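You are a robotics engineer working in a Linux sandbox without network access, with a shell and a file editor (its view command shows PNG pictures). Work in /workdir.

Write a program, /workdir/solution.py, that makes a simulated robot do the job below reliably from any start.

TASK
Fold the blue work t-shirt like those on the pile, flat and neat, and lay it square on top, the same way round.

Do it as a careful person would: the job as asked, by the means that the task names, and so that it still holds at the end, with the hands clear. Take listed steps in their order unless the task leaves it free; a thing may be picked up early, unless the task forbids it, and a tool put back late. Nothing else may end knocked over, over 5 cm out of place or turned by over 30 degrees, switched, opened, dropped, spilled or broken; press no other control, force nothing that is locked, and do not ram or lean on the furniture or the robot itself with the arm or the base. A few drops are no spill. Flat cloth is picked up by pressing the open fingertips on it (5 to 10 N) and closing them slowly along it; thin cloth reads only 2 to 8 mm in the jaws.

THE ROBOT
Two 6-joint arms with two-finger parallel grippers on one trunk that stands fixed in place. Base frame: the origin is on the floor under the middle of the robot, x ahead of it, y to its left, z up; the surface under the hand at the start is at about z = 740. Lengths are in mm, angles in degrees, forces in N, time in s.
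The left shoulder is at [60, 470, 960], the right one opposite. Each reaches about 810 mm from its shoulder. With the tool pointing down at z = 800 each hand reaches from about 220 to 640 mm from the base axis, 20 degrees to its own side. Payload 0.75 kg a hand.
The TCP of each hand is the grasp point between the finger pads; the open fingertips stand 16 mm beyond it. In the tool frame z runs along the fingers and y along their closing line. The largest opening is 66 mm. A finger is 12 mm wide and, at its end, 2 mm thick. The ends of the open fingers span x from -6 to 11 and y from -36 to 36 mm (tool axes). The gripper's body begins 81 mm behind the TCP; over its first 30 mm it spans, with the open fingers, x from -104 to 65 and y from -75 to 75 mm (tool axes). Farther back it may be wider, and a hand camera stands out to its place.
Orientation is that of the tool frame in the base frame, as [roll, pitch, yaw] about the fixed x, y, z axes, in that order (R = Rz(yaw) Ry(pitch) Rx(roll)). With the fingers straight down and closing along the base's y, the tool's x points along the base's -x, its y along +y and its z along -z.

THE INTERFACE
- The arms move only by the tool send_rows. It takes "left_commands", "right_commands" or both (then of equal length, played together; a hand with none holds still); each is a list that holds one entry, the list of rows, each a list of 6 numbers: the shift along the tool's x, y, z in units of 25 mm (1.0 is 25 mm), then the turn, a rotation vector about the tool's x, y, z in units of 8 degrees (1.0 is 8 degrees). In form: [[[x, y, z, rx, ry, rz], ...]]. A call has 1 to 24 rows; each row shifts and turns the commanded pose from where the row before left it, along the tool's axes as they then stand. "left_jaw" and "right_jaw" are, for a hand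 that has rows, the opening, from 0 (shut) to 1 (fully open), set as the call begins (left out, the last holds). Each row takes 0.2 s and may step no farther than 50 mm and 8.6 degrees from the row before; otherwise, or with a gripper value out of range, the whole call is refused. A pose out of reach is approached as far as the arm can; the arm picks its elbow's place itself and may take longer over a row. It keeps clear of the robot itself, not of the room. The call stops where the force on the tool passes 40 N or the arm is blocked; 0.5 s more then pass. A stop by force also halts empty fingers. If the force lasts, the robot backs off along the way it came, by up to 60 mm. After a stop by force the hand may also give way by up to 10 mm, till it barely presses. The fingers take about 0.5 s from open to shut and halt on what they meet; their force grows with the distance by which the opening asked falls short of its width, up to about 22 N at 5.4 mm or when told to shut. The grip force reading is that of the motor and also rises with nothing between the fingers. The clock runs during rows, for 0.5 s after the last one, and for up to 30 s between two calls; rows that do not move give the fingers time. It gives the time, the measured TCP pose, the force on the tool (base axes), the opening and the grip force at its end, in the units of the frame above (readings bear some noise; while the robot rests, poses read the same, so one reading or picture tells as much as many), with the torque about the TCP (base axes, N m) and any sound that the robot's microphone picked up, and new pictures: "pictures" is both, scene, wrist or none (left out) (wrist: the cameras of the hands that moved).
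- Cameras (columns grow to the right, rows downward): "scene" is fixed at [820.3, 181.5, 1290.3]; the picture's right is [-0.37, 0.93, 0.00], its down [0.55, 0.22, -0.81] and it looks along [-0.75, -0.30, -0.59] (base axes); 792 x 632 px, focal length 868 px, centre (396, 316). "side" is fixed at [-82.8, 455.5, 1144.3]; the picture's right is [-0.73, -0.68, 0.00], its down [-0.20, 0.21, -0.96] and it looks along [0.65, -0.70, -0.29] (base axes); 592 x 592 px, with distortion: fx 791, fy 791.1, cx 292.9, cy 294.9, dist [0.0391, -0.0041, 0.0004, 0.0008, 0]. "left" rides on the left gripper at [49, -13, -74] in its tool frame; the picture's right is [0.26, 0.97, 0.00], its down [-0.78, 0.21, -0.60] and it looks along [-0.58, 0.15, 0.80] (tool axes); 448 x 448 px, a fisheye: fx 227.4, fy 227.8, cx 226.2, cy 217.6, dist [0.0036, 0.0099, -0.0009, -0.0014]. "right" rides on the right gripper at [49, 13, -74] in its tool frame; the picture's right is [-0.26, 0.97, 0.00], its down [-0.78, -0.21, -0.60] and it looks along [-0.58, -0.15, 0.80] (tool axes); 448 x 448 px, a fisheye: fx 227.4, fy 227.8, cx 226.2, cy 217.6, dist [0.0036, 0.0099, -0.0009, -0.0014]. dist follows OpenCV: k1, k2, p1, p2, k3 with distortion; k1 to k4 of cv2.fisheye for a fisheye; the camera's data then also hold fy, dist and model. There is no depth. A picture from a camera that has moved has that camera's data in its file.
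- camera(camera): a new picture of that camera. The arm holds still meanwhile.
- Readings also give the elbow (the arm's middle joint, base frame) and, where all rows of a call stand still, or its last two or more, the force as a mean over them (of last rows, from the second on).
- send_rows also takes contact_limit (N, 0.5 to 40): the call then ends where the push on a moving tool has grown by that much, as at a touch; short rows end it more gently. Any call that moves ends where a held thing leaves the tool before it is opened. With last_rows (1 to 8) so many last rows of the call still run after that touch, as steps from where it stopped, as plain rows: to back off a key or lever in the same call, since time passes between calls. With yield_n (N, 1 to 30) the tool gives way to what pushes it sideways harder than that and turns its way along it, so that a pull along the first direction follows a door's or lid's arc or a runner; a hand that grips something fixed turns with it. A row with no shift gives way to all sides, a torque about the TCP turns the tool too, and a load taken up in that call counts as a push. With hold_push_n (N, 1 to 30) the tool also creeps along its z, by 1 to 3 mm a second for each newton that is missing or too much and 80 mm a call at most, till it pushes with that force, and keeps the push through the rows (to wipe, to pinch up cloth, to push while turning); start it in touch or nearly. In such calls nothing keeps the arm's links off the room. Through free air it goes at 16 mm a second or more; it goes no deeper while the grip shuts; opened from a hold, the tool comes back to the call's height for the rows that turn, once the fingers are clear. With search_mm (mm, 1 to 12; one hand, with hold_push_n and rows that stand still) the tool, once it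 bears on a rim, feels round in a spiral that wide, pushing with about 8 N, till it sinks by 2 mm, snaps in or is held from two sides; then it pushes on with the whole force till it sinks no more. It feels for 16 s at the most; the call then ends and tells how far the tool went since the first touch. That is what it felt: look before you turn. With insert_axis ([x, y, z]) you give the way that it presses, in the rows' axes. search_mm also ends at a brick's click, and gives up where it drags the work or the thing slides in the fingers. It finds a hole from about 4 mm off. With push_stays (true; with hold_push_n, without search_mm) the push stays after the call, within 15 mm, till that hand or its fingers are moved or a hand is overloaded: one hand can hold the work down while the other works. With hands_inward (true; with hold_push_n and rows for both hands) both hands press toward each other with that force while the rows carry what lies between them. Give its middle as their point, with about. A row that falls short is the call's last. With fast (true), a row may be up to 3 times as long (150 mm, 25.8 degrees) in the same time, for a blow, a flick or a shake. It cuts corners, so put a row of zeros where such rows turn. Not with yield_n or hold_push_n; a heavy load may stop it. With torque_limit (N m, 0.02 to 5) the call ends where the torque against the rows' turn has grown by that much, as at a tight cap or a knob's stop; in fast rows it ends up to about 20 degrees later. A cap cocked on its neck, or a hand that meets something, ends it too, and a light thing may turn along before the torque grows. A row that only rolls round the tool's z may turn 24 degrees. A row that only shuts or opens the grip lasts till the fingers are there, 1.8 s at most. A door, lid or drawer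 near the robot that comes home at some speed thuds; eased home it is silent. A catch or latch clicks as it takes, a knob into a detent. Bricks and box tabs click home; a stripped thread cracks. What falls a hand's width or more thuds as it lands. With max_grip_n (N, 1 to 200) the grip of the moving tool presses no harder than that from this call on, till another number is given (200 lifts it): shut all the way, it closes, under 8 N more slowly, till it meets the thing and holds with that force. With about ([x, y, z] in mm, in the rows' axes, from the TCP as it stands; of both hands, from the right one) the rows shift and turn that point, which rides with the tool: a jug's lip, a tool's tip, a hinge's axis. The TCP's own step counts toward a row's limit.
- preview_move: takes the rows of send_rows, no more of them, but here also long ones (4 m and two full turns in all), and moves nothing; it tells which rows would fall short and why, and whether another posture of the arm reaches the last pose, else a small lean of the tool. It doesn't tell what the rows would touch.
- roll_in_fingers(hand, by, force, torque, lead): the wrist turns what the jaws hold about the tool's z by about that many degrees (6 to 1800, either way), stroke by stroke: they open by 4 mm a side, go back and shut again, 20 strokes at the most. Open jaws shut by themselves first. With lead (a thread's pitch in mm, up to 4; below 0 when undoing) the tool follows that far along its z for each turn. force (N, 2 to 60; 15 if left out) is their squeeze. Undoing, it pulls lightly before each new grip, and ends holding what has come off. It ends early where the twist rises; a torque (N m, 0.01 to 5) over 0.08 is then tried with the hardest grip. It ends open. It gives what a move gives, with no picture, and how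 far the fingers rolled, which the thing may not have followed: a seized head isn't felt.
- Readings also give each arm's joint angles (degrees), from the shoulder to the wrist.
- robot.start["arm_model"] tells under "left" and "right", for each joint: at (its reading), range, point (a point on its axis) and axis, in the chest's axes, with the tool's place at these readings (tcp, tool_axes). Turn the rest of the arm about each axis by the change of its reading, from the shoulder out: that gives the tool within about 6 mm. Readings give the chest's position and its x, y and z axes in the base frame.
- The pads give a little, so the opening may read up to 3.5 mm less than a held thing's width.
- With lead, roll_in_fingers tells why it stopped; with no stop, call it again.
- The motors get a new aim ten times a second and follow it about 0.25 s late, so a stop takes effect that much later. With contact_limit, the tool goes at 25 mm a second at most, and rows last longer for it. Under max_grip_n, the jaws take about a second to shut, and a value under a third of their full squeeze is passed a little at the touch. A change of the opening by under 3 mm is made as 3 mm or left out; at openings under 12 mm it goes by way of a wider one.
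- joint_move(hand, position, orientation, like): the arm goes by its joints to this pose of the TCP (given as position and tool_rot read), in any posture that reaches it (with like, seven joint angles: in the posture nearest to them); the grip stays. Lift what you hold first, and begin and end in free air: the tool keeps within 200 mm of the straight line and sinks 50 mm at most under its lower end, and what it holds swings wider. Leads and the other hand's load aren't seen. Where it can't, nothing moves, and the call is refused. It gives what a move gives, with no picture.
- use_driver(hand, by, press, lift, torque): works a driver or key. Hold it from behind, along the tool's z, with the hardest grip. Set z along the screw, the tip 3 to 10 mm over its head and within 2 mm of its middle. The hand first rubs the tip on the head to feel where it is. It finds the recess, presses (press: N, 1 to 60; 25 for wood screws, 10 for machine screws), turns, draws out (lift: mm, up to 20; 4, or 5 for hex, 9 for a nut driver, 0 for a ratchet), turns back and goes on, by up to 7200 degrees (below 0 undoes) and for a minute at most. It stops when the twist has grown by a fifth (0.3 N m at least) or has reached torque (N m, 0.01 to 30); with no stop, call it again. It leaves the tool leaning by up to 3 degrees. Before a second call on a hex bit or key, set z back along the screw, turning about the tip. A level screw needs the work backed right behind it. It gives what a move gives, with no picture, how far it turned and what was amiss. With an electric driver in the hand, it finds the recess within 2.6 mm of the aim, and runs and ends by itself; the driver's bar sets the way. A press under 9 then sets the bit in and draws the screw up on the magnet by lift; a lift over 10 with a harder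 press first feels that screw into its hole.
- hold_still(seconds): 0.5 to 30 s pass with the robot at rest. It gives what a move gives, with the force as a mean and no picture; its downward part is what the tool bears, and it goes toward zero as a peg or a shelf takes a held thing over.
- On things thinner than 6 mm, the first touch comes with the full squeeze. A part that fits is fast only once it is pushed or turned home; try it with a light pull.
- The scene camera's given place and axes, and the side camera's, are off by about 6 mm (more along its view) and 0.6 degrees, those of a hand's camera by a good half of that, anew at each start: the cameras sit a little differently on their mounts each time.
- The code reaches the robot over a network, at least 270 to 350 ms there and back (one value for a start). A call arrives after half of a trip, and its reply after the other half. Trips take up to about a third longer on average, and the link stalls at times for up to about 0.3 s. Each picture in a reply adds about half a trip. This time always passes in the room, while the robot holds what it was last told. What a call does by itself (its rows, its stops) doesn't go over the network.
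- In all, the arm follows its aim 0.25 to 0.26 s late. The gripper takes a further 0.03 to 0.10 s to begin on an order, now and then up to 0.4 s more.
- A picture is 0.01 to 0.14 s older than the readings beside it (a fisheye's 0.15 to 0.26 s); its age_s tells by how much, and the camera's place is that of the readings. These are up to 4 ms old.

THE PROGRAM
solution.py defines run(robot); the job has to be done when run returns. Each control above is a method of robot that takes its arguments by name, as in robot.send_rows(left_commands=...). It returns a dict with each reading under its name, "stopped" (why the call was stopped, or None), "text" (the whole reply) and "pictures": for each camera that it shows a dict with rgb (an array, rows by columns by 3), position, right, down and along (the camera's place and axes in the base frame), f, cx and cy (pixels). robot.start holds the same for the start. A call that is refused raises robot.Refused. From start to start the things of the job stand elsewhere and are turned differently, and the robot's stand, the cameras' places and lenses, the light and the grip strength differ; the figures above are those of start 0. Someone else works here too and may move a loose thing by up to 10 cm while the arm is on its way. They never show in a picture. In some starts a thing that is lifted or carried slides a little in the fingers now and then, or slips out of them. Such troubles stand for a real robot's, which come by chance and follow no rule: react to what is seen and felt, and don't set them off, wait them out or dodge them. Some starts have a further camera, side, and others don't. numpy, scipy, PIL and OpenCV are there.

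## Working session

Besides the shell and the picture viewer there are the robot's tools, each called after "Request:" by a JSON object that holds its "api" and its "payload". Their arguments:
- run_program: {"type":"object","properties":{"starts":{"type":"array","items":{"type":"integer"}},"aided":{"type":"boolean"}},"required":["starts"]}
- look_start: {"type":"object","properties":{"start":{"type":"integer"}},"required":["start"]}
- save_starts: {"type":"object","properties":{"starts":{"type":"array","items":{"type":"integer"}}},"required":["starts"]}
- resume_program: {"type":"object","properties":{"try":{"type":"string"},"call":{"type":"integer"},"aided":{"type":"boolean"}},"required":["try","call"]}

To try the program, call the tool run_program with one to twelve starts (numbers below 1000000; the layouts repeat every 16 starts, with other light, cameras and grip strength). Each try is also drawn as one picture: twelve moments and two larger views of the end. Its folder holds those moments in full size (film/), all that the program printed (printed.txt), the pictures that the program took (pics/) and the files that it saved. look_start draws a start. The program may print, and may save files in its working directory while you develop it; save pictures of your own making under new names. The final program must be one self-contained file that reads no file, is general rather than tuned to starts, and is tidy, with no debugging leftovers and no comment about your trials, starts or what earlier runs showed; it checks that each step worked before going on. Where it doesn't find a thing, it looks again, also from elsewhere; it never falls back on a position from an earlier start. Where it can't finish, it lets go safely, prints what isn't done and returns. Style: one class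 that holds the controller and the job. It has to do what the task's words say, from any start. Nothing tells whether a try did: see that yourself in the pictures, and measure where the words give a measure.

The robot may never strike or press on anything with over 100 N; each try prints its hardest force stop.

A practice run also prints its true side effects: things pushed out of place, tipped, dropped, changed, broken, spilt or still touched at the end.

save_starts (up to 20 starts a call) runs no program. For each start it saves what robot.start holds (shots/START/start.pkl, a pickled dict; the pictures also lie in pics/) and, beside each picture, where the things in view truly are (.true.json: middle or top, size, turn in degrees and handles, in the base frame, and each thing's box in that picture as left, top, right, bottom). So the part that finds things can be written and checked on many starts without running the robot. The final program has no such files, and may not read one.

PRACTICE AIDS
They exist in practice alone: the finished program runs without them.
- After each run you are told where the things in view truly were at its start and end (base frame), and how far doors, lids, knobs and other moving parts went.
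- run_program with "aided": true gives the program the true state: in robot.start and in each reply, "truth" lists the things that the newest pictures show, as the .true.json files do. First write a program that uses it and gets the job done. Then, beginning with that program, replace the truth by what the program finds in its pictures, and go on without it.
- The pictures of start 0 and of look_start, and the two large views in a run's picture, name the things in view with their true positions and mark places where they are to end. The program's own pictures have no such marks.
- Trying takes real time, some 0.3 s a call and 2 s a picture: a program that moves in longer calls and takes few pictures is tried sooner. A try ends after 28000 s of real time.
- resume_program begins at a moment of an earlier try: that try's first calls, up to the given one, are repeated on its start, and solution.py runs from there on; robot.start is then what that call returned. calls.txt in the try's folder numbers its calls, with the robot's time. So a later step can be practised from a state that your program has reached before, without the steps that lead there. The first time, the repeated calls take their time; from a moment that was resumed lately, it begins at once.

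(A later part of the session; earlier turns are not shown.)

View /workdir/tmp/all_scene.jpg

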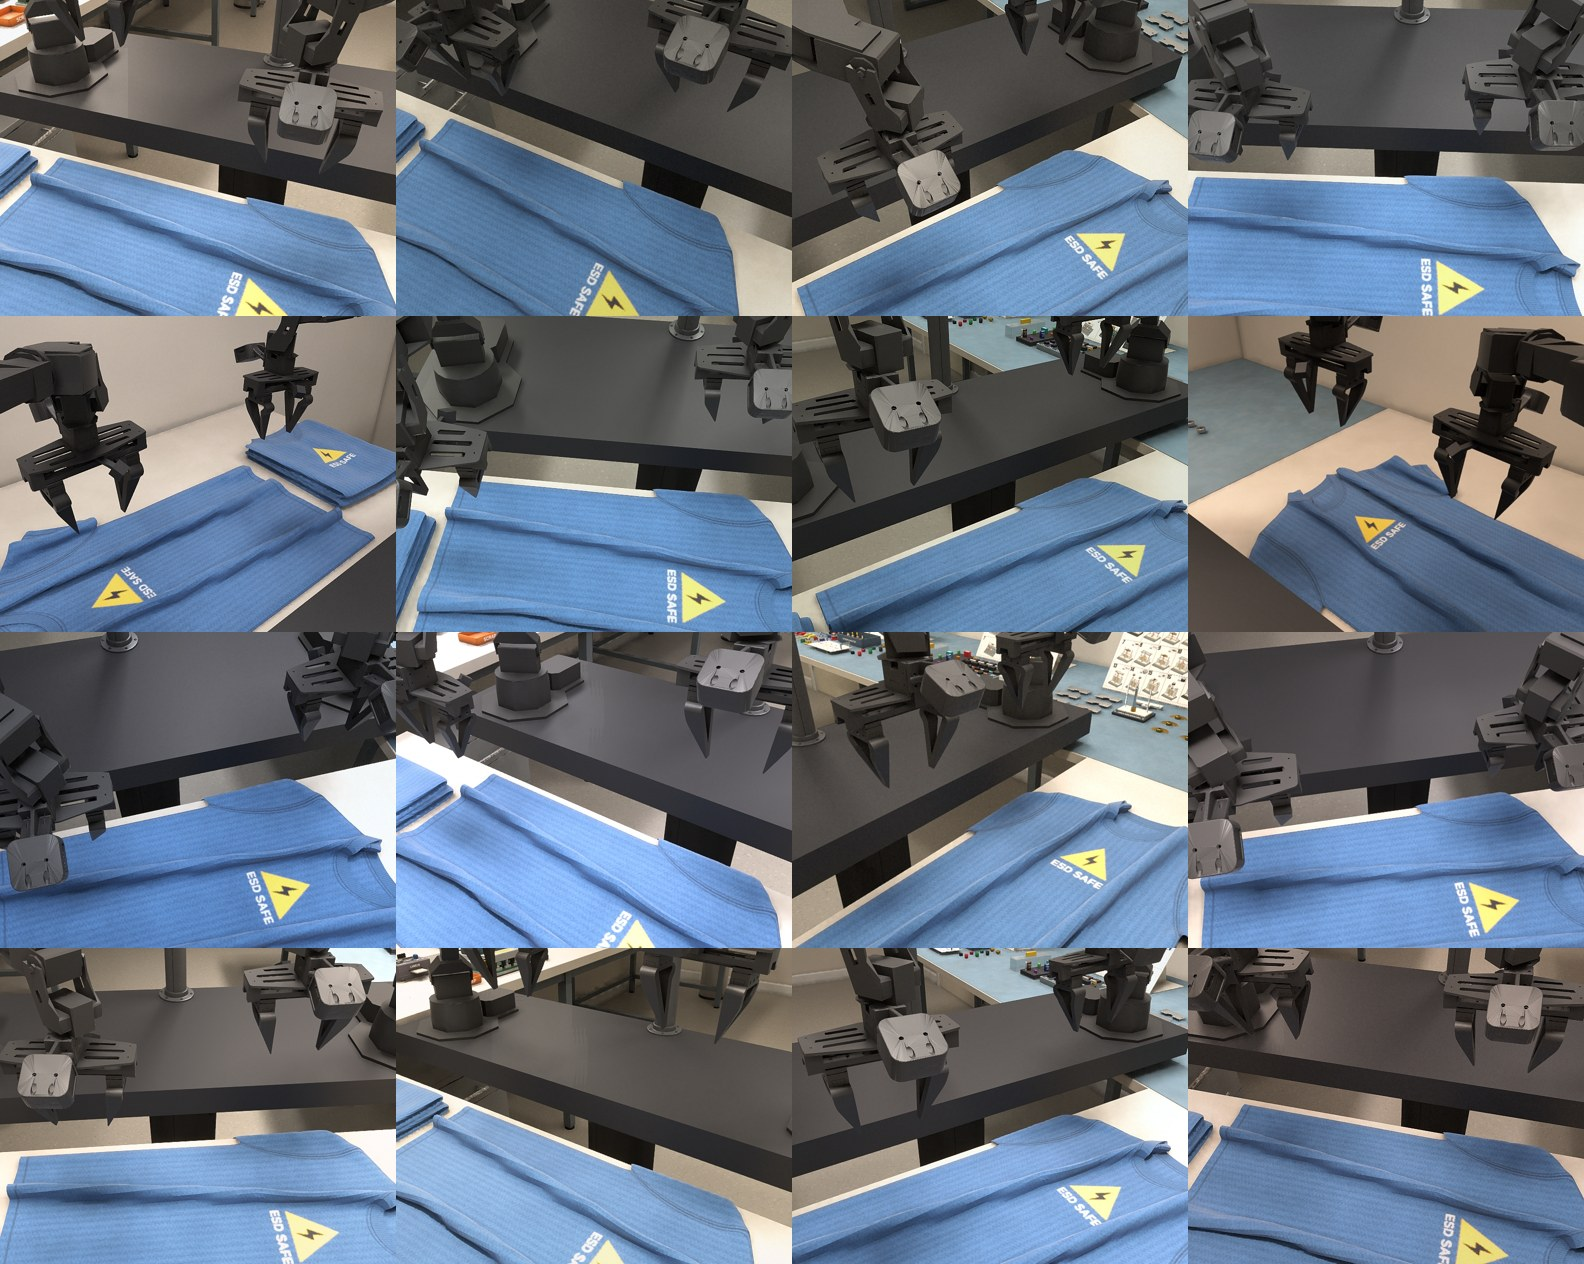

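View /workdir/tmp/all_right.jpg

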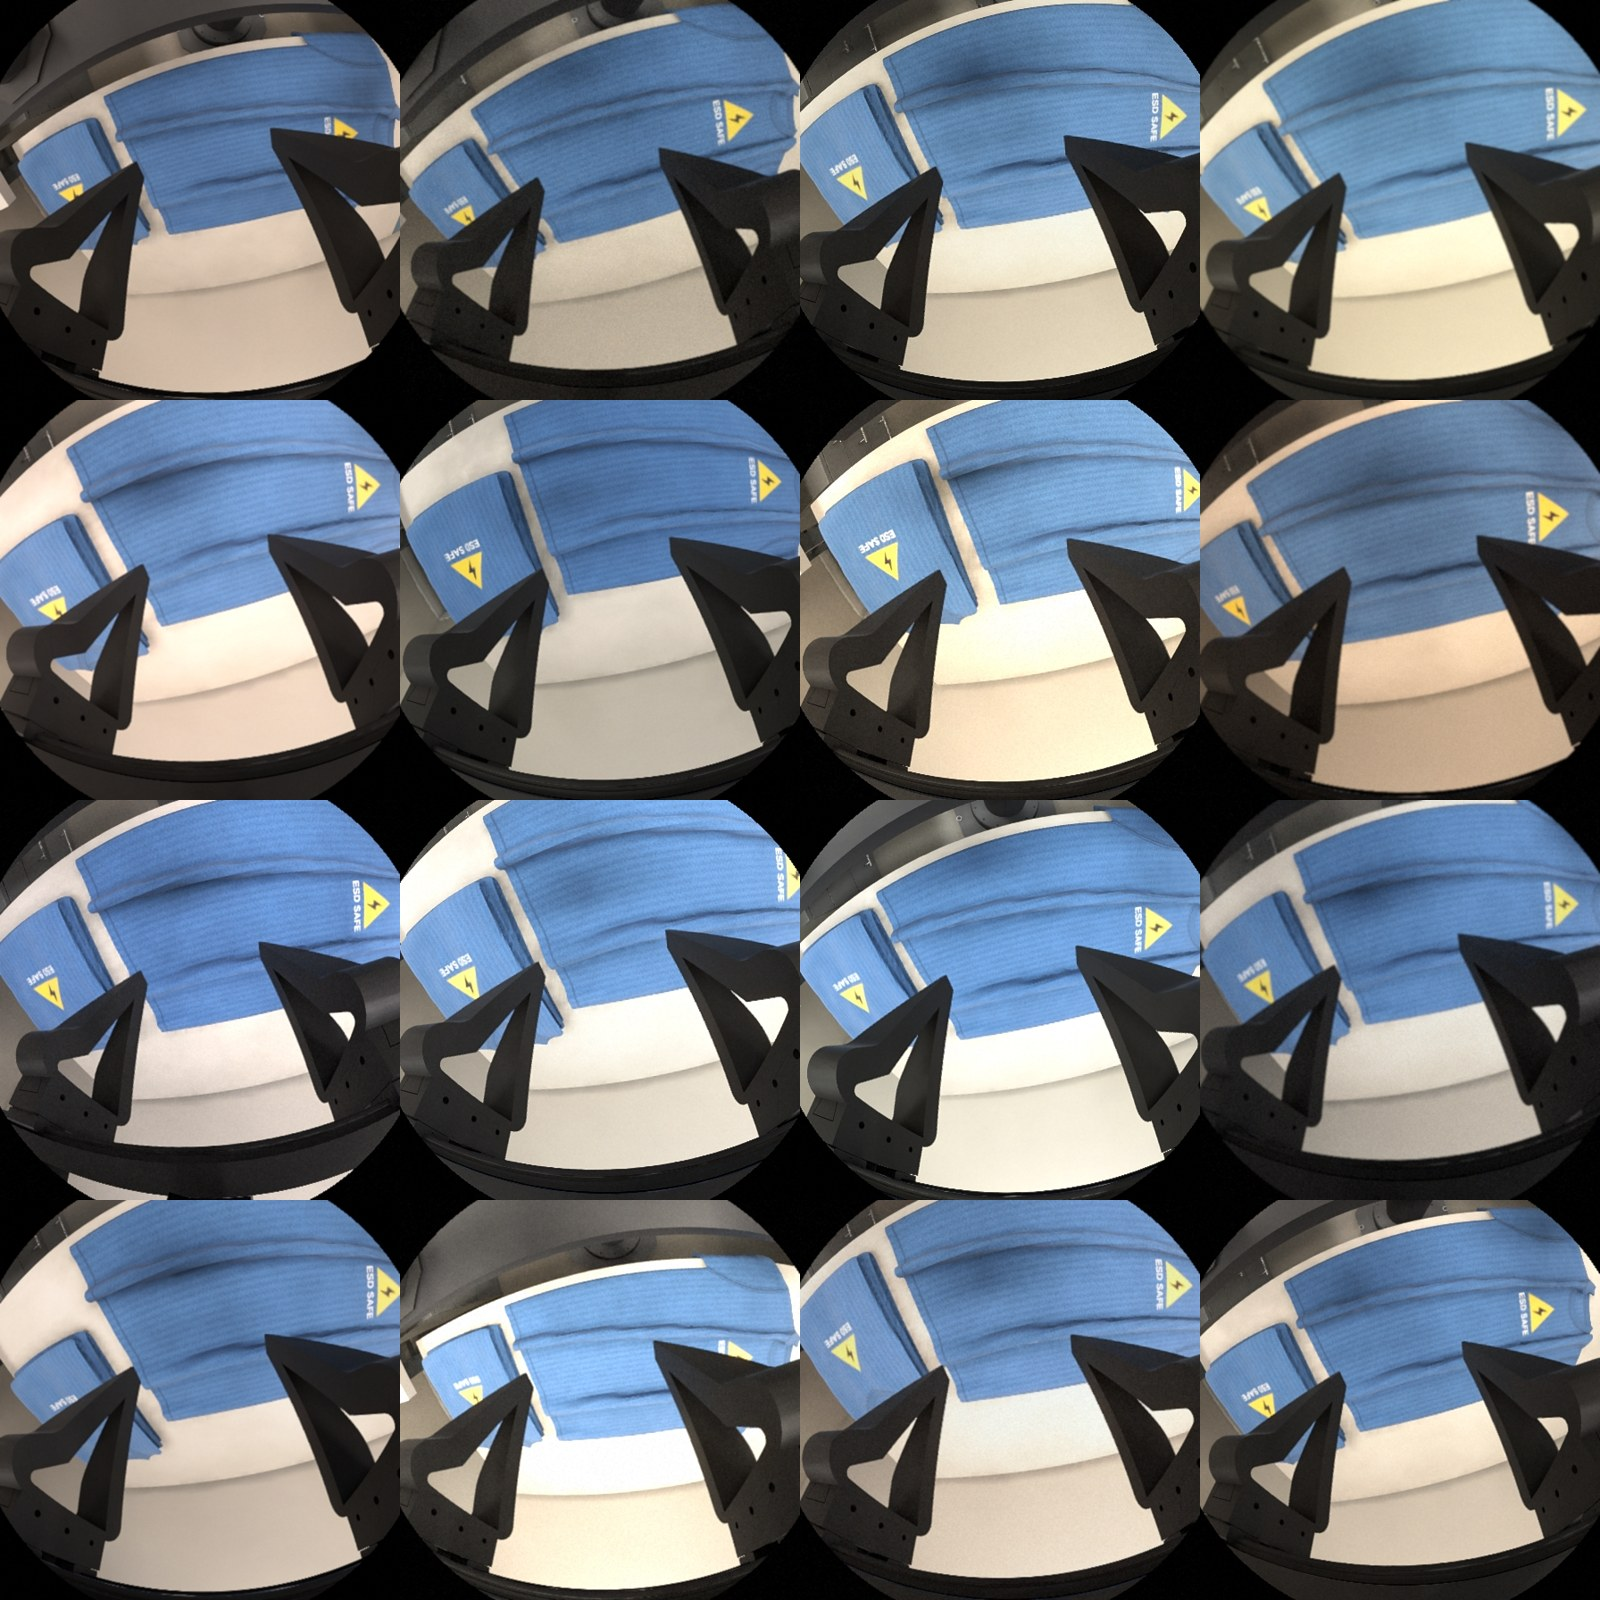

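```bash
cd /workdir; mkdir -p dev; cat > dev/vis.py <<'EOF'
import numpy as np, cv2, json, pickle, os, glob
from PIL import Image
def load(path):
    d=json.load(open(path.replace('.png','.json')))
    d={k:(np.array(v) if isinstance(v,list) else v) for k,v in d.items()}
    d['rgb']=np.array(Image.open(path).convert('RGB'))
    return d
def project(c,P):
    P=np.asarray(P,float); d=P-c['position']
    x=d@c['right']; y=d@c['down']; z=d@c['along']
    fy=c.get('fy',c['f'])
    if c.get('model')=='fisheye':
        r=np.hypot(x,y)+1e-9; th=np.arctan2(r,z); k=c['dist']
        td=th*(1+k[0]*th**2+k[1]*th**4+k[2]*th**6+k[3]*th**8)
        u=c['cx']+c['f']*td*x/r; v=c['cy']+fy*td*y/r; ok=th<1.15
    else:
        ok=z>1; z=np.where(ok,z,1); a=x/z; b=y/z
        if 'dist' in c and c['dist'] is not None:
            k1,k2,p1,p2,k3=c['dist']; r2=a*a+b*b; s=1+k1*r2+k2*r2**2+k3*r2**3
            ok=ok&(r2<1)
            a,b=a*s+2*p1*a*b+p2*(r2+2*a*a), b*s+p1*(r2+2*b*b)+2*p2*a*b
        u=c['cx']+c['f']*a; v=c['cy']+fy*b
    return u,v,ok
X0,X1,Y0,Y1=100,950,-900,700
def ortho(c,z=742,res=1.5,grid=True,box=None):
    x0,x1,y0,y1=box or (X0,X1,Y0,Y1)
    xs=np.arange(x1,x0,-res); ys=np.arange(y1,y0,-res)
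    P=np.stack([*np.meshgrid(xs,ys,indexing='ij'),np.full((len(xs),len(ys)),z)],-1)
    u,v,ok=project(c,P)
    im=cv2.remap(c['rgb'],np.where(ok,u,-9).astype('f4'),np.where(ok,v,-9).astype('f4'),cv2.INTER_CUBIC)
    if grid:
        o=im.copy()
        for x in range(-1000,1500,100):
            r=int((x1-x)/res); cv2.line(o,(0,r),(len(ys),r),(255,0,0),1); cv2.putText(im,str(x),(2,r-2),0,.4,(255,60,0),1);cv2.putText(o,str(x),(2,r-2),0,.4,(255,60,0),1)
        for y in range(-1000,1500,100):
            q=int((y1-y)/res); cv2.line(o,(q,0),(q,len(xs)),(255,0,0),1); cv2.putText(im,str(y),(q+2,12),0,.4,(255,60,0),1);cv2.putText(o,str(y),(q+2,12),0,.4,(255,60,0),1)
        im=cv2.addWeighted(im,.7,o,.3,0)
    return im
def save(p,im): Image.fromarray(im).save(p,quality=90)
EOF
python3 -c "
import sys; sys.path.insert(0,'dev')
from vis import *
ims=[ortho(load(p),res=2) for p in ['shots/4/pics/000_scene.png','shots/7/pics/000_scene.png','shots/0/pics/000_right.png','shots/0/pics/000_left.png','shots/0/pics/000_side.png','shots/13/pics/000_right.png']]
save('tmp/o.jpg',np.vstack([np.hstack(ims[i:i+2]) for i in (0,2,4)]))
"
for i in $(seq 0 15); do cat shots/$i/pics/000_scene.json; echo; cat shots/$i/pics/000_side.json 2>/dev/null | cut -c1-150; echo; done
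```

```text
{"position": [820.3, 181.5, 1290.3], "right": [-0.3711, 0.9286, 0.0], "down": [0.5482, 0.2191, -0.8071], "along": [-0.7495, -0.2996, -0.5904], "f": 868.2, "cx": 396.0, "cy": 316.0, "age_s": 0.023}
{"position": [-82.8, 455.5, 1144.3], "right": [-0.7322, -0.6811, 0.0], "down": [-0.199, 0.2139, -0.9564], "along": [0.6514, -0.7002, -0.2921], "f": 79

{"position": [680.9, 111.6, 1436.5], "right": [-0.4536, 0.8912, 0.0], "down": [0.6983, 0.3554, -0.6214], "along": [-0.5538, -0.2818, -0.7835], "f": 868.2, "cx": 396.0, "cy": 316.0, "age_s": 0.027}
{"position": [417.4, -729.7, 1078.4], "right": [0.9904, 0.1379, 0.0], "down": [0.0324, -0.2324, -0.9721], "along": [-0.1341, 0.9628, -0.2346], "f": 79

{"position": [707.0, -290.8, 1397.4], "right": [0.5356, 0.8445, 0.0], "down": [0.5941, -0.3767, -0.7107], "along": [-0.6002, 0.3807, -0.7034], "f": 868.2, "cx": 396.0, "cy": 316.0, "age_s": 0.064}
{"position": [747.2, 395.2, 1147.2], "right": [-0.7019, 0.7123, 0.0], "down": [0.2694, 0.2654, -0.9257], "along": [-0.6594, -0.6497, -0.3782], "f": 79

{"position": [749.7, -27.7, 1415.2], "right": [-0.0402, 0.9992, 0.0], "down": [0.7575, 0.0304, -0.6521], "along": [-0.6516, -0.0262, -0.7581], "f": 868.2, "cx": 396.0, "cy": 316.0, "age_s": 0.121}
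{"position": [-132.0, -481.0, 1131.2], "right": [0.6681, -0.7441, 0.0], "down": [-0.2037, -0.1829, -0.9618], "along": [0.7156, 0.6426, -0.2738], "f": 

{"position": [-57.7, 355.3, 1317.4], "right": [-0.6412, -0.7673, 0.0], "down": [-0.4005, 0.3347, -0.853], "along": [0.6545, -0.5469, -0.522], "f": 868.2, "cx": 396.0, "cy": 316.0, "age_s": 0.027}
{"position": [725.9, 484.7, 1024.8], "right": [-0.8068, 0.5908, 0.0], "down": [0.0981, 0.134, -0.9861], "along": [-0.5826, -0.7956, -0.1661], "f": 781

{"position": [744.7, -129.3, 1474.7], "right": [-0.1024, 0.9947, 0.0], "down": [0.7951, 0.0819, -0.6009], "along": [-0.5978, -0.0615, -0.7993], "f": 868.2, "cx": 396.0, "cy": 316.0, "age_s": 0.059}
{"position": [-233.4, -481.9, 1185.9], "right": [0.4706, -0.8823, 0.0], "down": [-0.2782, -0.1484, -0.949], "along": [0.8373, 0.4466, -0.3153], "f": 7

{"position": [798.7, -494.1, 1286.4], "right": [0.5408, 0.8411, 0.0], "down": [0.4496, -0.2891, -0.8451], "along": [-0.7109, 0.4571, -0.5346], "f": 868.2, "cx": 396.0, "cy": 316.0, "age_s": 0.09}
{"position": [755.8, 335.9, 1067.4], "right": [-0.7438, 0.6685, 0.0], "down": [0.1602, 0.1782, -0.9709], "along": [-0.649, -0.7221, -0.2396], "f": 772

{"position": [-80.7, -394.9, 1321.8], "right": [0.6382, -0.7699, 0.0], "down": [-0.4066, -0.3371, -0.8491], "along": [0.6537, 0.5419, -0.5282], "f": 868.2, "cx": 396.0, "cy": 316.0, "age_s": 0.072}
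{"position": [487.5, 552.3, 1109.0], "right": [-0.9627, 0.2707, 0.0], "down": [0.0755, 0.2685, -0.9603], "along": [-0.2599, -0.9245, -0.279], "f": 791

{"position": [697.7, -52.4, 1455.8], "right": [0.2577, 0.9662, 0.0], "down": [0.7811, -0.2083, -0.5886], "along": [-0.5687, 0.1517, -0.8084], "f": 868.2, "cx": 396.0, "cy": 316.0, "age_s": 0.04}
{"position": [446.4, 678.9, 1051.7], "right": [-0.9821, 0.1885, 0.0], "down": [0.036, 0.1876, -0.9816], "along": [-0.185, -0.964, -0.1911], "f": 791.0

{"position": [778.6, 232.8, 1314.6], "right": [-0.5801, 0.8146, 0.0], "down": [0.496, 0.3532, -0.7932], "along": [-0.6461, -0.4601, -0.609], "f": 868.2, "cx": 396.0, "cy": 316.0, "age_s": 0.082}
{"position": [-147.1, -508.6, 1189.6], "right": [0.6199, -0.7847, 0.0], "down": [-0.2591, -0.2047, -0.9439], "along": [0.7407, 0.5851, -0.3302], "f": 

{"position": [710.9, -388.1, 1248.8], "right": [0.737, 0.6758, 0.0], "down": [0.3507, -0.3825, -0.8548], "along": [-0.5777, 0.63, -0.519], "f": 868.2, "cx": 396.0, "cy": 316.0, "age_s": 0.11}
{"position": [494.3, 620.4, 1134.9], "right": [-0.9613, 0.2756, 0.0], "down": [0.09, 0.314, -0.9451], "along": [-0.2605, -0.9085, -0.3267], "f": 791.0

{"position": [717.2, -159.2, 1445.2], "right": [0.1675, 0.9859, 0.0], "down": [0.7767, -0.132, -0.6159], "along": [-0.6072, 0.1032, -0.7878], "f": 868.2, "cx": 396.0, "cy": 316.0, "age_s": 0.024}
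{"position": [-4.0, 477.7, 1078.3], "right": [-0.8517, -0.524, 0.0], "down": [-0.111, 0.1805, -0.9773], "along": [0.5121, -0.8324, -0.2119], "f": 791.

{"position": [821.7, -47.3, 1345.5], "right": [0.0816, 0.9967, 0.0], "down": [0.6565, -0.0537, -0.7524], "along": [-0.7499, 0.0614, -0.6587], "f": 868.2, "cx": 396.0, "cy": 316.0, "age_s": 0.029}
{"position": [412.2, 955.7, 1224.1], "right": [-0.9949, 0.1008, 0.0], "down": [0.031, 0.3061, -0.9515], "along": [-0.0959, -0.9466, -0.3077], "f": 791

{"position": [788.9, 423.7, 1251.1], "right": [-0.5311, 0.8473, 0.0], "down": [0.4379, 0.2745, -0.8561], "along": [-0.7254, -0.4547, -0.5168], "f": 868.2, "cx": 396.0, "cy": 316.0, "age_s": 0.099}
{"position": [630.4, -468.9, 1050.4], "right": [0.8682, 0.4962, 0.0], "down": [0.1007, -0.1762, -0.9792], "along": [-0.4859, 0.8501, -0.2029], "f": 79

{"position": [816.7, -351.7, 1266.7], "right": [0.5004, 0.8658, 0.0], "down": [0.4671, -0.27, -0.842], "along": [-0.729, 0.4213, -0.5395], "f": 868.2, "cx": 396.0, "cy": 316.0, "age_s": 0.026}
{"position": [105.7, -688.5, 1077.4], "right": [0.9302, -0.367, 0.0], "down": [-0.0758, -0.1922, -0.9784], "along": [0.359, 0.9102, -0.2066], "f": 791

{"position": [790.3, 66.1, 1365.6], "right": [-0.2339, 0.9723, 0.0], "down": [0.6751, 0.1624, -0.7197], "along": [-0.6997, -0.1683, -0.6943], "f": 868.2, "cx": 396.0, "cy": 316.0, "age_s": 0.063}
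{"position": [-158.3, -491.1, 1033.6], "right": [0.6712, -0.7413, 0.0], "down": [-0.1043, -0.0945, -0.99], "along": [0.7339, 0.6645, -0.1407], "f": 79
```

View /workdir/tmp/o.jpg

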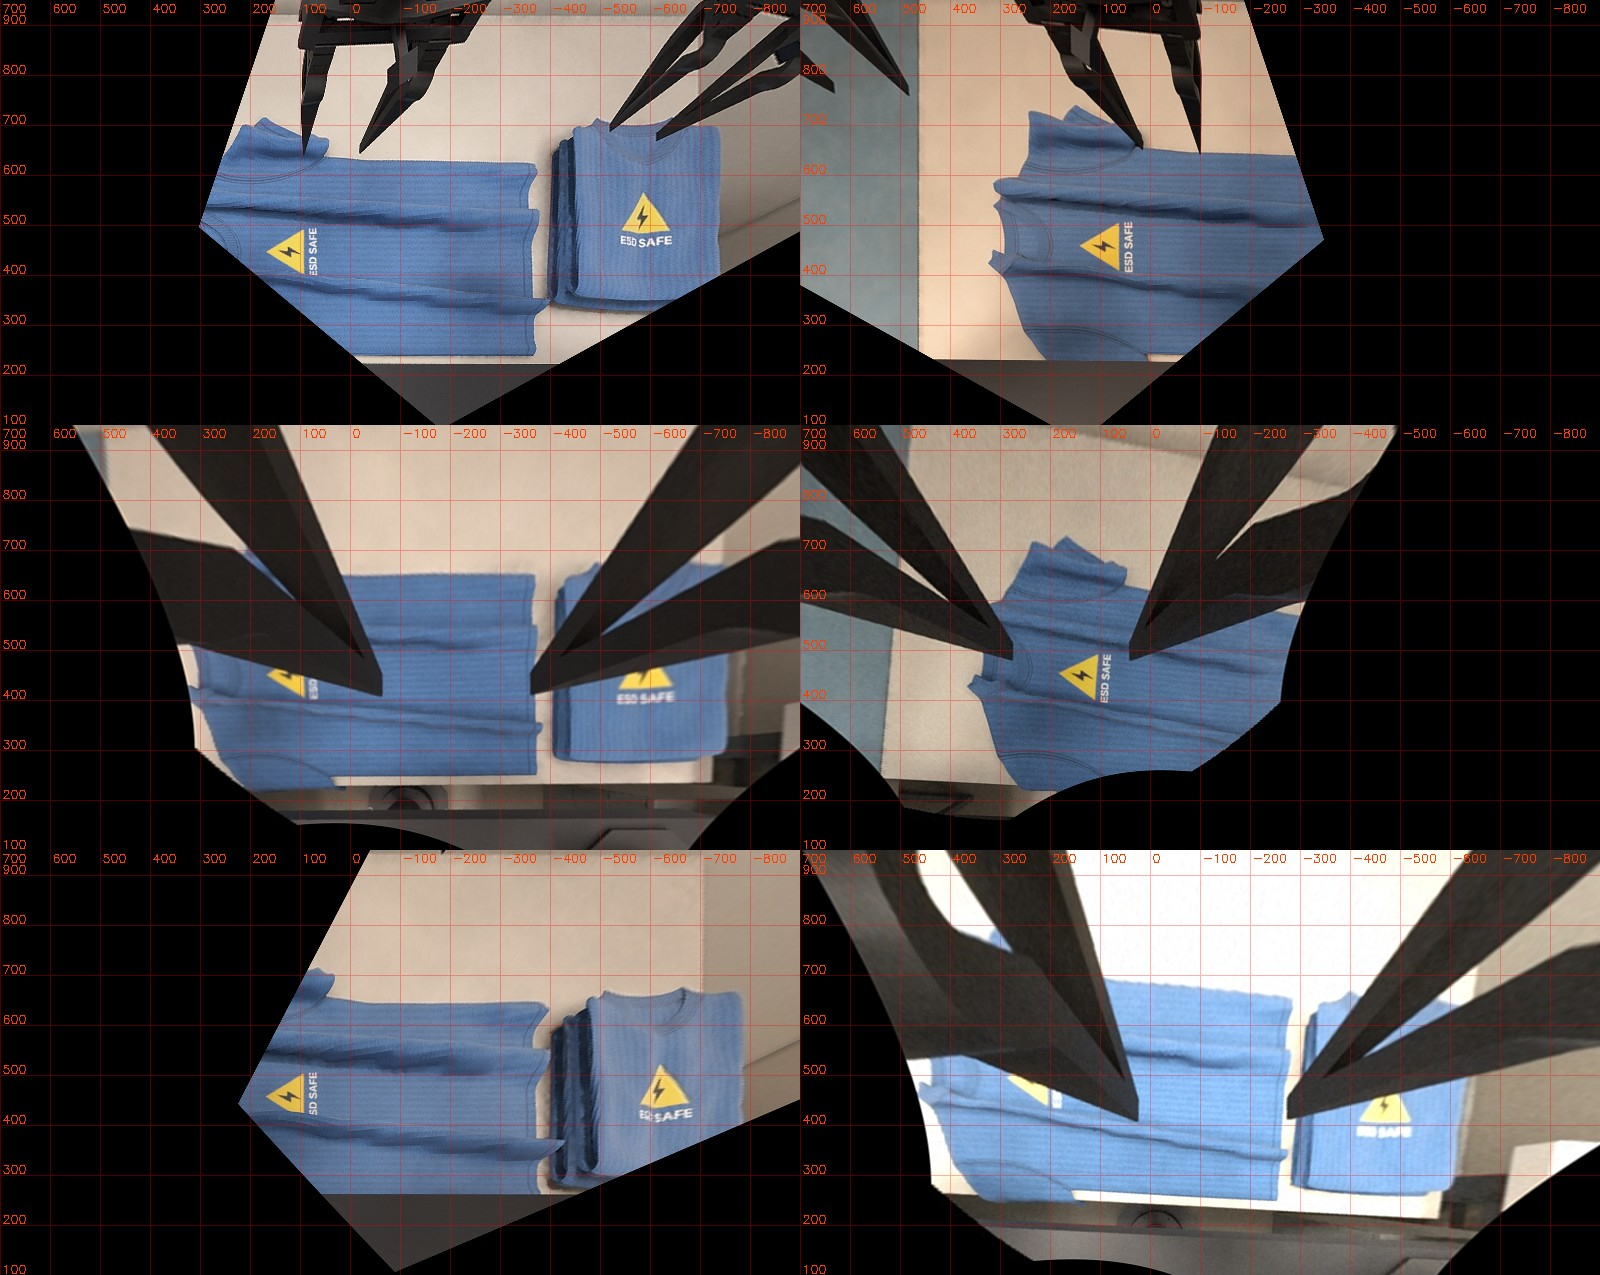

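```bash
cd /workdir; cat > dev/base0.py <<'EOF'
import numpy as np, time, json, pickle
from scipy.spatial.transform import Rotation as Rot, Slerp
np.set_printoptions(precision=1, suppress=True, linewidth=170)
DOWN=np.diag([-1.,1,-1])
def rz(a): return Rot.from_euler('z',a,degrees=True).as_matrix()
def tool(yaw=0,tilt=0,toward=0):
    ax=np.array([np.sin(np.radians(toward)),-np.cos(np.radians(toward)),0])
    return Rot.from_rotvec(ax*np.radians(tilt)).as_matrix()@rz(yaw)@DOWN
class Dev:
    def __init__(s,robot):
        s.r=robot; s.last=robot.start; s.cmd={}
        for h in ('left','right'): s.sync(h)
    def pose(s,h):
        return np.array(s.last[h+'_position'],float),Rot.from_euler('xyz',s.last[h+'_tool_rot'],degrees=True).as_matrix()
    def sync(s,h): s.cmd[h]=s.pose(h)
    def log(s,tag,hands=('left','right')):
        for h in hands:
            p,R=s.pose(h); c,C=s.cmd[h]
            print(f"{tag} t={s.last['clock']:.1f} {h[0]} p={p} p-cmd={p-c} rot={np.degrees(Rot.from_matrix(R@C.T).as_rotvec())} F={np.array(s.last[h+'_wrist_force'])} w={s.last[h+'_gripper_width']} g={s.last[h+'_gripper_force']} stop={s.last['stopped']}")
    def truth(s):
        for t in s.last.get('truth',[]) if not isinstance(s.last.get('truth'),dict) else s.last['truth']['things']:
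            print('   ',{k:v for k,v in t.items() if k!='box'})
    def path(s,paths,jaw={},tag='',**kw):
        n=len(next(iter(paths.values())))
        for i in range(0,n,24):
            a={}
            for h,pp in paths.items():
                p,R=s.cmd[h]; rows=[]
                for q,Q in pp[i:i+24]:
                    rows.append([float(v) for v in (*(R.T@(q-p)/25),*(np.degrees(Rot.from_matrix(R.T@Q).as_rotvec())/8))]); p,R=np.array(q,float),Q
                s.cmd[h]=(p,R); a[h+'_commands']=[rows]
                if h in jaw: a[h+'_jaw']=jaw[h]
            k=dict(kw)
            if i+24<n: k.pop('pictures',None)
            s.last=s.r.send_rows(**a,**k)
            s.log(tag,list(paths))
            if s.last['stopped']: break
        return s.last
    def line(s,a,b,n):
        sl=Slerp([0,1],Rot.from_matrix([a[1],b[1]]))
        return [(a[0]+(np.array(b[0],float)-a[0])*t,sl(t).as_matrix()) for t in np.arange(1,n+1)/n]
    def go(s,step=40,n=None,jaw={},tag='go',hold=0,**kw):
        T={h:kw.pop(h) for h in ('left','right') if h in kw}
        T={h:(np.array(t[0],float),s.cmd[h][1] if t[1] is None else t[1]) for h,t in T.items()}
        n=n or max(max(1,int(np.ceil(np.linalg.norm(t[0]-s.cmd[h][0])/step)),int(np.ceil(np.degrees(Rot.from_matrix(t[1]@s.cmd[h][1].T).magnitude())/8))) for h,t in T.items())
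        return s.path({h:s.line(s.cmd[h],t,n)+[t]*hold for h,t in T.items()},jaw,tag,**kw)
    def still(s,hands,n,jaw={},tag='still',**kw):
        return s.path({h:[s.cmd[h]]*n for h in hands},jaw,tag,**kw)
EOF
cat > dev/e1.py <<'EOF'
def run(robot):
    d=Dev(robot); B=('left','right')
    d.truth()
    d.go(left=([400,250,1100],tool(0,-20)),right=([400,-300,1100],tool(0,-20)),pictures='wrist'); print(d.last['text']); d.truth()
    d.still(B,2); d.still(B,2)
    L=tool(90,20,-30); R=tool(90,20,20)
    d.go(left=([570,250,800],tool(0,15,-20)),right=([570,-325,800],tool(0,15,15)),pictures='wrist')
    d.go(left=([570,250,775],None),right=([570,-325,775],None))
    d.still(B,10,hold_push_n=7,tag='push'); print(d.last['text'])
    d.still(B,10,hold_push_n=7,jaw=dict(left=0,right=0),tag='shut',pictures='both'); print(d.last['text'])
    d.still(B,2)
    for h in B: d.cmd[h]=(d.pose(h)[0],d.cmd[h][1])
    d.go(left=([570,250,900],None),right=([570,-325,900],None),step=25,pictures='both'); d.truth()
    d.go(left=([650,250,800],None),right=([650,-325,800],None),step=25,pictures='both'); d.truth()
    d.still(B,4,jaw=dict(left=1,right=1))
    d.go(left=([450,250,1100],tool(0,-20)),right=([450,-300,1100],tool(0,-20)),pictures='both'); d.truth()
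EOF
cat dev/base0.py dev/e1.py > solution.py
```

```text
(no output)
```

Request:
{"api": "run_program", "payload": {"starts": [4], "aided": true}}

```text
start 4: the program ran to its end; ended at 28 s after 12 calls; force stops 0; side effects: none; picture: runs/003_start4/film.png
truly, at the start (base frame, mm): blue work t-shirt middle [438.0, 6.0, 744.0], its own corners (two of the hem, then the upper outer ends) [[238.0, -364.0, 742.0], [605.0, -352.0, 742.0], [695.0, 200.0, 742.0], [211.0, 178.0, 658.0]], the middle of its top edge [445.0, 316.0, 742.0], 78% lying open; folded blue t-shirt middle [513.0, -540.0, 769.0], turned -90.0 degrees; folded blue t-shirt middle [507.0, -534.0, 750.0], turned -93.0 degrees
truly, at the end (base frame, mm): blue work t-shirt middle [461.0, 3.0, 743.0], its own corners (two of the hem, then the upper outer ends) [[239.0, -363.0, 742.0], [710.0, -346.0, 742.0], [650.0, 187.0, 741.0], [212.0, 177.0, 655.0]], the middle of its top edge [474.0, 314.0, 742.0], 85% lying open; folded blue t-shirt middle [513.0, -540.0, 769.0], turned -90.0 degrees; folded blue t-shirt middle [507.0, -534.0, 750.0], turned -93.0 degrees
0, 742.0], [594.0, -348.0, 870.0], [650.0, 194.0, 750.0], [210.0, 178.0, 658.0]], 'lies_open': 0.7, 'neck': [449.0, 314.0, 742.0]}
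    {'name': 'folded blue t-shirt', 'centre': [513.0, -540.0, 769.0], 'size': [286.0, 372.0, 20.0], 'yaw': -90.0, 'tilt': 0, 'foot_top_z': [760.0, 779.0]}
    {'name': 'folded blue t-shirt', 'centre': [507.0, -534.0, 750.0], 'size': [286.0, 372.0, 20.0], 'yaw': -93.0, 'tilt': 0, 'foot_top_z': [740.0, 760.0]}
go t=21.6 l p=[643.  245.8 790.1] p-cmd=[-7.  -4.2 -9.9] rot=[-0.5  0.4 -0.4] F=[-11.7   3.8   1.3] w=3.3 g=33.3 stop=None
go t=21.6 r p=[ 642.  -322.2  790.6] p-cmd=[-8.   2.8 -9.4] rot=[0.4 0.3 0.6] F=[-10.5  -1.6   1.2] w=3.3 g=30.4 stop=None
    {'name': 'blue work t-shirt', 'centre': [460.0, 5.0, 746.0], 'corners': [[239.0, -363.0, 742.0], [675.0, -348.0, 784.0], [670.0, 257.0, 773.0], [211.0, 227.0, 735.0]], 'top_z': 798.0, 'own_corners': [[239.0, -363.0, 742.0], [675.0, -348.0, 784.0], [650.0, 191.0, 741.0], [212.0, 178.0, 656.0]], 'lies_open': 0.82, 'neck': [474.0, 313.0, 742.0]}
    {'name': 'folded blue t-shirt', 'centre': [513.0, -540.0, 769.0], 'size': [286.0, 372.0, 20.0], 'yaw': -90.0, 'tilt': 0, 'foot_top_z': [760.0, 779.0]}
    {'name': 'folded blue t-shirt', 'centre': [507.0, -534.0, 750.0], 'size': [286.0, 372.0, 20.0], 'yaw': -93.0, 'tilt': 0, 'foot_top_z': [740.0, 760.0]}
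still t=24.1 l p=[645.3 250.3 790.6] p-cmd=[-4.7  0.3 -9.4] rot=[-0.5  0.3 -0.1] F=[-7.8  3.6  1.5] w=66.0 g=0.1 stop=None
still t=24.1 r p=[ 644.9 -328.1  790.3] p-cmd=[-5.1 -3.1 -9.7] rot=[ 0.3  0.3 -0.1] F=[1.4 0.7 1.6] w=65.8 g=0.1 stop=None
go t=27.0 l p=[ 455.8  253.6 1068. ] p-cmd=[  5.8   3.6 -32. ] rot=[0.3 0.  0.3] F=[ 1.  -1.3 -3.6] w=66.0 g=0.2 stop=None
go t=27.0 r p=[ 449.7 -306.2 1081. ] p-cmd=[ -0.3  -6.2 -19. ] rot=[-0.2  1.  -0. ] F=[ 0.9  0.3 -2.9] w=65.8 g=0.1 stop=None
    {'name': 'blue work t-shirt', 'centre': [461.0, 3.0, 743.0], 'corners': [[239.0, -363.0, 742.0], [710.0, -346.0, 742.0], [674.0, 257.0, 743.0], [211.0, 227.0, 735.0]], 'top_z': 774.0, 'own_corners': [[239.0, -363.0, 742.0], [710.0, -346.0, 742.0], [650.0, 187.0, 741.0], [212.0, 177.0, 655.0]], 'lies_open': 0.85, 'neck': [474.0, 314.0, 742.0]}
    {'name': 'folded blue t-shirt', 'centre': [513.0, -540.0, 769.0], 'size': [286.0, 372.0, 20.0], 'yaw': -90.0, 'tilt': 0, 'foot_top_z': [760.0, 779.0]}
    {'name': 'folded blue t-shirt', 'centre': [507.0, -534.0, 750.0], 'size': [286.0, 372.0, 20.0], 'yaw': -93.0, 'tilt': 0, 'foot_top_z': [740.0, 760.0]}
```

```bash
cd /workdir; ls runs/003_start4 runs/003_start4/*/; cat runs/003_start4/calls.txt | cut -c1-200; grep -v "folded blue" runs/003_start4/printed.txt | cut -c1-330
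```

```text
runs/003_start4:
calls.txt
film
film.png
pics
printed.txt
solution.py

runs/003_start4/film/:
00_0s.png
01_7s.png
02_7s.png
03_15s.png
04_15s.png
05_19s.png
06_19s.png
07_22s.png
08_22s.png
09_27s.png
10_27s.png
11_28s.png

runs/003_start4/pics/:
000_left.json
000_left.png
000_right.json
000_right.png
000_scene.json
000_scene.png
000_side.json
000_side.png
001_left.json
001_left.png
001_right.json
001_right.png
004_left.json
004_left.png
004_right.json
004_right.png
008_left.json
008_left.png
008_right.json
008_right.png
008_scene.json
008_scene.png
010_left.json
010_left.png
010_right.json
010_right.png
010_scene.json
010_scene.png
011_left.json
011_left.png
011_right.json
011_right.png
011_scene.json
011_scene.png
013_left.json
013_left.png
013_right.json
013_right.png
013_scene.json
013_scene.png
1 1.6 s send_rows
2 3.2 s send_rows
3 4.4 s send_rows
4 7.0 s send_rows
5 8.3 s send_rows
6 11.2 s send_rows
7 15.3 s send_rows
8 17.0 s send_rows
9 19.0 s send_rows
10 21.6 s send_rows
11 24.1 s send_rows
12 27.0 s send_rows
    {'name': 'blue work t-shirt', 'centre': [438.0, 6.0, 744.0], 'corners': [[238.0, -364.0, 742.0], [611.0, -353.0, 754.0], [620.0, 268.0, 745.0], [212.0, 227.0, 738.0]], 'top_z': 781.0, 'own_corners': [[238.0, -364.0, 742.0], [605.0, -352.0, 742.0], [695.0, 200.0, 742.0], [211.0, 178.0, 658.0]], 'lies_open': 0.78, 'neck': [445
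go t=1.6 l p=[ 400.1  250.5 1100.8] p-cmd=[0.1 0.5 0.8] rot=[ 0.1 -0.3  0.2] F=[-8.1  3.8 -5.2] w=66.0 g=0.1 stop=None
go t=1.6 r p=[ 397.8 -300.2 1100.4] p-cmd=[-2.2 -0.2  0.4] rot=[-0.1 -0.4 -0.1] F=[-7.3 -1.9 -5.2] w=66.0 g=0.1 stop=None
clock: 1.6
left_position: [400.1, 250.5, 1100.8]
left_tool_rot: [179.9, -19.7, -179.8]
left_wrist_force: [-8.1, 3.8, -5.2]
left_torque: [0.0, -0.08, 0.05]
left_gripper_width: 66.0
left_gripper_force: 0.1
left_joint angles: [28.3, 23.1, 0.0, 52.2, 10.9, 121.8, 32.8]
left_elbow: [211.9, 388.0, 1212.9]
right_position: [397.8, -300.2, 1100.4]
right_tool_rot: [-179.9, -19.6, 179.9]
right_wrist_force: [-7.3, -1.9, -5.2]
right_torque: [0.04, -0.13, -0.05]
right_gripper_width: 66.0
right_gripper_force: 0.1
right_joint angles: [22.8, 17.1, 0.0, 61.5, 8.5, 119.3, 25.8]
right_elbow: [194.0, -414.0, 1229.0]
left joints allow a turn about the tool's z of: [200.0, -140.0]
right joints allow a turn about the tool's z of: [150.0, -200.0]
chest position: [-0.2, 0.0, 960.0]
chest axes: [[1.0, 0.0, 0.0], [0.0, 1.0, 0.0], [0.0, 0.0, 1.0]]
    {'name': 'blue work t-shirt', 'centre': [438.0, 6.0, 744.0], 'corners': [[238.0, -364.0, 742.0], [611.0, -353.0, 754.0], [620.0, 268.0, 745.0], [212.0, 227.0, 738.0]], 'top_z': 781.0, 'own_corners': [[238.0, -364.0, 742.0], [605.0, -352.0, 742.0], [695.0, 200.0, 742.0], [211.0, 178.0, 658.0]], 'lies_open': 0.78, 'neck': [445
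still t=3.2 l p=[ 400.   250.4 1101.3] p-cmd=[0.  0.4 1.3] rot=[ 0.1 -0.3  0.2] F=[-6.7  4.3 -5.2] w=66.0 g=0.1 stop=None
still t=3.2 r p=[ 397.9 -299.8 1100.7] p-cmd=[-2.1  0.2  0.7] rot=[ 0.  -0.3 -0. ] F=[-7.  -3.1 -4.1] w=66.0 g=0.0 stop=None
still t=4.4 l p=[ 399.8  250.3 1101.4] p-cmd=[-0.2  0.3  1.4] rot=[ 0.  -0.3  0.2] F=[-7.4  3.8 -4.9] w=66.0 g=0.0 stop=None
still t=4.4 r p=[ 398.  -299.8 1100.8] p-cmd=[-2.   0.2  0.8] rot=[ 0.  -0.3 -0. ] F=[-7.2 -4.2 -4.4] w=66.0 g=0.0 stop=None
go t=7.0 l p=[569.4 246.2 806.6] p-cmd=[-0.6 -3.8  6.6] rot=[-0.5  0.1  0. ] F=[1.8 0.1 1.8] w=66.0 g=0.1 stop=None
go t=7.0 r p=[ 568.9 -321.   804.9] p-cmd=[-1.1  4.   4.9] rot=[ 0.4 -0.   0.2] F=[-0.5  0.3  1.5] w=66.0 g=0.0 stop=None
go t=8.3 l p=[570.8 246.2 780.8] p-cmd=[ 0.8 -3.8  5.8] rot=[-0.5 -0.2 -0.1] F=[1.2 0.1 1.9] w=66.0 g=0.0 stop=None
go t=8.3 r p=[ 571.1 -320.6  780.6] p-cmd=[1.1 4.4 5.6] rot=[ 0.5 -0.3  0.2] F=[1.2 0.6 1.8] w=66.0 g=0.0 stop=None
push t=11.2 l p=[577.2 243.2 760.3] p-cmd=[  7.2  -6.8 -14.7] rot=[-0.6 -0.5 -0.2] F=[-6.5  2.5 10.8] w=65.8 g=0.0 stop=None
push t=11.2 r p=[ 572.9 -320.6  759.6] p-cmd=[  2.9   4.4 -15.4] rot=[ 0.4  0.2 -0.3] F=[-8.4 -2.1  8.1] w=66.0 g=0.0 stop=None
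clock: 11.2
left_position: [577.2, 243.2, 760.3]
left_tool_rot: [-174.1, 14.6, -179.4]
left_wrist_force: [-6.5, 2.5, 10.8]
left_mean force: [-5.53, 2.3, 5.12]
left_torque: [0.31, 0.17, 0.05]
left_gripper_width: 65.8
left_gripper_force: 0.0
left_joint angles: [23.9, 47.4, 0.0, 76.3, -0.9, 40.6, 24.2]
left_elbow: [298.9, 363.9, 1119.1]
right_position: [572.9, -320.6, 759.6]
right_tool_rot: [175.6, 14.3, 179.1]
right_wrist_force: [-8.4, -2.1, 8.1]
right_mean force: [-7.75, -1.69, 6.27]
right_torque: [-0.22, 0.03, -0.17]
right_gripper_width: 66.0
right_gripper_force: 0.0
right_joint angles: [16.2, 42.9, 0.0, 85.6, 0.2, 36.6, 16.4]
right_elbow: [298.0, -401.0, 1139.1]
left joints allow a turn about the tool's z of: [200.0, -150.0]
right joints allow a turn about the tool's z of: [160.0, -190.0]
chest position: [-0.6, 0.0, 960.0]
chest axes: [[1.0, 0.0, 0.0005], [0.0, 1.0, 0.0], [-0.0005, 0.0, 1.0]]
shut t=15.3 l p=[580.1 244.7 757.6] p-cmd=[ 10.1  -5.3 -17.4] rot=[-0.8 -0.6  0. ] F=[-6.9  2.2 10. ] w=3.3 g=32.7 stop=None
shut t=15.3 r p=[ 579.7 -317.9  755.4] p-cmd=[  9.7   7.1 -19.6] rot=[ 0.5 -0.7  0. ] F=[-7.2 -1.8  9.8] w=3.3 g=30.6 stop=None
clock: 15.3
left_position: [580.1, 244.7, 757.6]
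left_tool_rot: [-173.9, 14.7, -179.1]
left_wrist_force: [-6.9, 2.2, 10.0]
left_mean force: [-6.29, 2.9, 9.59]
left_torque: [0.09, 0.14, 0.0]
left_gripper_width: 3.3
left_gripper_force: 32.7
left_joint angles: [23.6, 48.0, 0.0, 75.7, -0.8, 40.4, 24.3]
left_elbow: [300.9, 365.0, 1115.9]
right_position: [579.7, -317.9, 755.4]
right_tool_rot: [175.5, 15.2, 179.4]
right_wrist_force: [-7.2, -1.8, 9.8]
right_mean force: [-6.57, -1.66, 9.52]
right_torque: [0.09, 0.11, 0.02]
right_gripper_width: 3.3
right_gripper_force: 30.6
right_joint angles: [16.3, 44.1, 0.0, 84.2, 0.0, 35.8, 16.3]
right_elbow: [302.1, -399.0, 1134.1]
left joints allow a turn about the tool's z of: [200.0, -150.0]
right joints allow a turn about the tool's z of: [160.0, -190.0]
chest position: [-0.5, 0.0, 960.0]
chest axes: [[1.0, 0.0, 0.0004], [0.0, 1.0, 0.0], [-0.0004, 0.0, 1.0]]
still t=17.0 l p=[580.4 244.5 757.7] p-cmd=[ 10.4  -5.5 -17.3] rot=[-0.8 -0.7  0. ] F=[-6.   2.7  9.3] w=3.3 g=33.3 stop=None
still t=17.0 r p=[ 579.9 -317.8  755.5] p-cmd=[  9.9   7.2 -19.5] rot=[ 0.6 -0.7  0.1] F=[-6.9 -1.   9.8] w=3.3 g=31.0 stop=None
go t=19.0 l p=[561.2 250.6 874.8] p-cmd=[ -8.8   0.6 -25.2] rot=[ 0.1  1.7 -0.1] F=[ 0.8 -1.3 -3.8] w=3.3 g=33.1 stop=None
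go t=19.0 r p=[ 560.8 -323.8  876.7] p-cmd=[ -9.2   1.2 -23.3] rot=[0.  1.5 0.7] F=[ 1.2  1.9 -4.9] w=3.3 g=30.8 stop=None
    {'name': 'blue work t-shirt', 'centre': [433.0, 6.0, 771.0], 'corners': [[238.0, -364.0, 742.0], [594.0, -348.0, 870.0], [519.0, 328.0, 778.0], [212.0, 227.0, 738.0]], 'top_z': 885.0, 'own_corners': [[238.0, -364.0, 742.0], [594.0, -348.0, 870.0], [650.0, 194.0, 750.0], [210.0, 178.0, 658.0]], 'lies_open': 0.7, 'neck': [449.
go t=21.6 l p=[643.  245.8 790.1] p-cmd=[-7.  -4.2 -9.9] rot=[-0.5  0.4 -0.4] F=[-11.7   3.8   1.3] w=3.3 g=33.3 stop=None
go t=21.6 r p=[ 642.  -322.2  790.6] p-cmd=[-8.   2.8 -9.4] rot=[0.4 0.3 0.6] F=[-10.5  -1.6   1.2] w=3.3 g=30.4 stop=None
    {'name': 'blue work t-shirt', 'centre': [460.0, 5.0, 746.0], 'corners': [[239.0, -363.0, 742.0], [675.0, -348.0, 784.0], [670.0, 257.0, 773.0], [211.0, 227.0, 735.0]], 'top_z': 798.0, 'own_corners': [[239.0, -363.0, 742.0], [675.0, -348.0, 784.0], [650.0, 191.0, 741.0], [212.0, 178.0, 656.0]], 'lies_open': 0.82, 'neck': [474
still t=24.1 l p=[645.3 250.3 790.6] p-cmd=[-4.7  0.3 -9.4] rot=[-0.5  0.3 -0.1] F=[-7.8  3.6  1.5] w=66.0 g=0.1 stop=None
still t=24.1 r p=[ 644.9 -328.1  790.3] p-cmd=[-5.1 -3.1 -9.7] rot=[ 0.3  0.3 -0.1] F=[1.4 0.7 1.6] w=65.8 g=0.1 stop=None
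go t=27.0 l p=[ 455.8  253.6 1068. ] p-cmd=[  5.8   3.6 -32. ] rot=[0.3 0.  0.3] F=[ 1.  -1.3 -3.6] w=66.0 g=0.2 stop=None
go t=27.0 r p=[ 449.7 -306.2 1081. ] p-cmd=[ -0.3  -6.2 -19. ] rot=[-0.2  1.  -0. ] F=[ 0.9  0.3 -2.9] w=65.8 g=0.1 stop=None
    {'name': 'blue work t-shirt', 'centre': [461.0, 3.0, 743.0], 'corners': [[239.0, -363.0, 742.0], [710.0, -346.0, 742.0], [674.0, 257.0, 743.0], [211.0, 227.0, 735.0]], 'top_z': 774.0, 'own_corners': [[239.0, -363.0, 742.0], [710.0, -346.0, 742.0], [650.0, 187.0, 741.0], [212.0, 177.0, 655.0]], 'lies_open': 0.85, 'neck': [474
```

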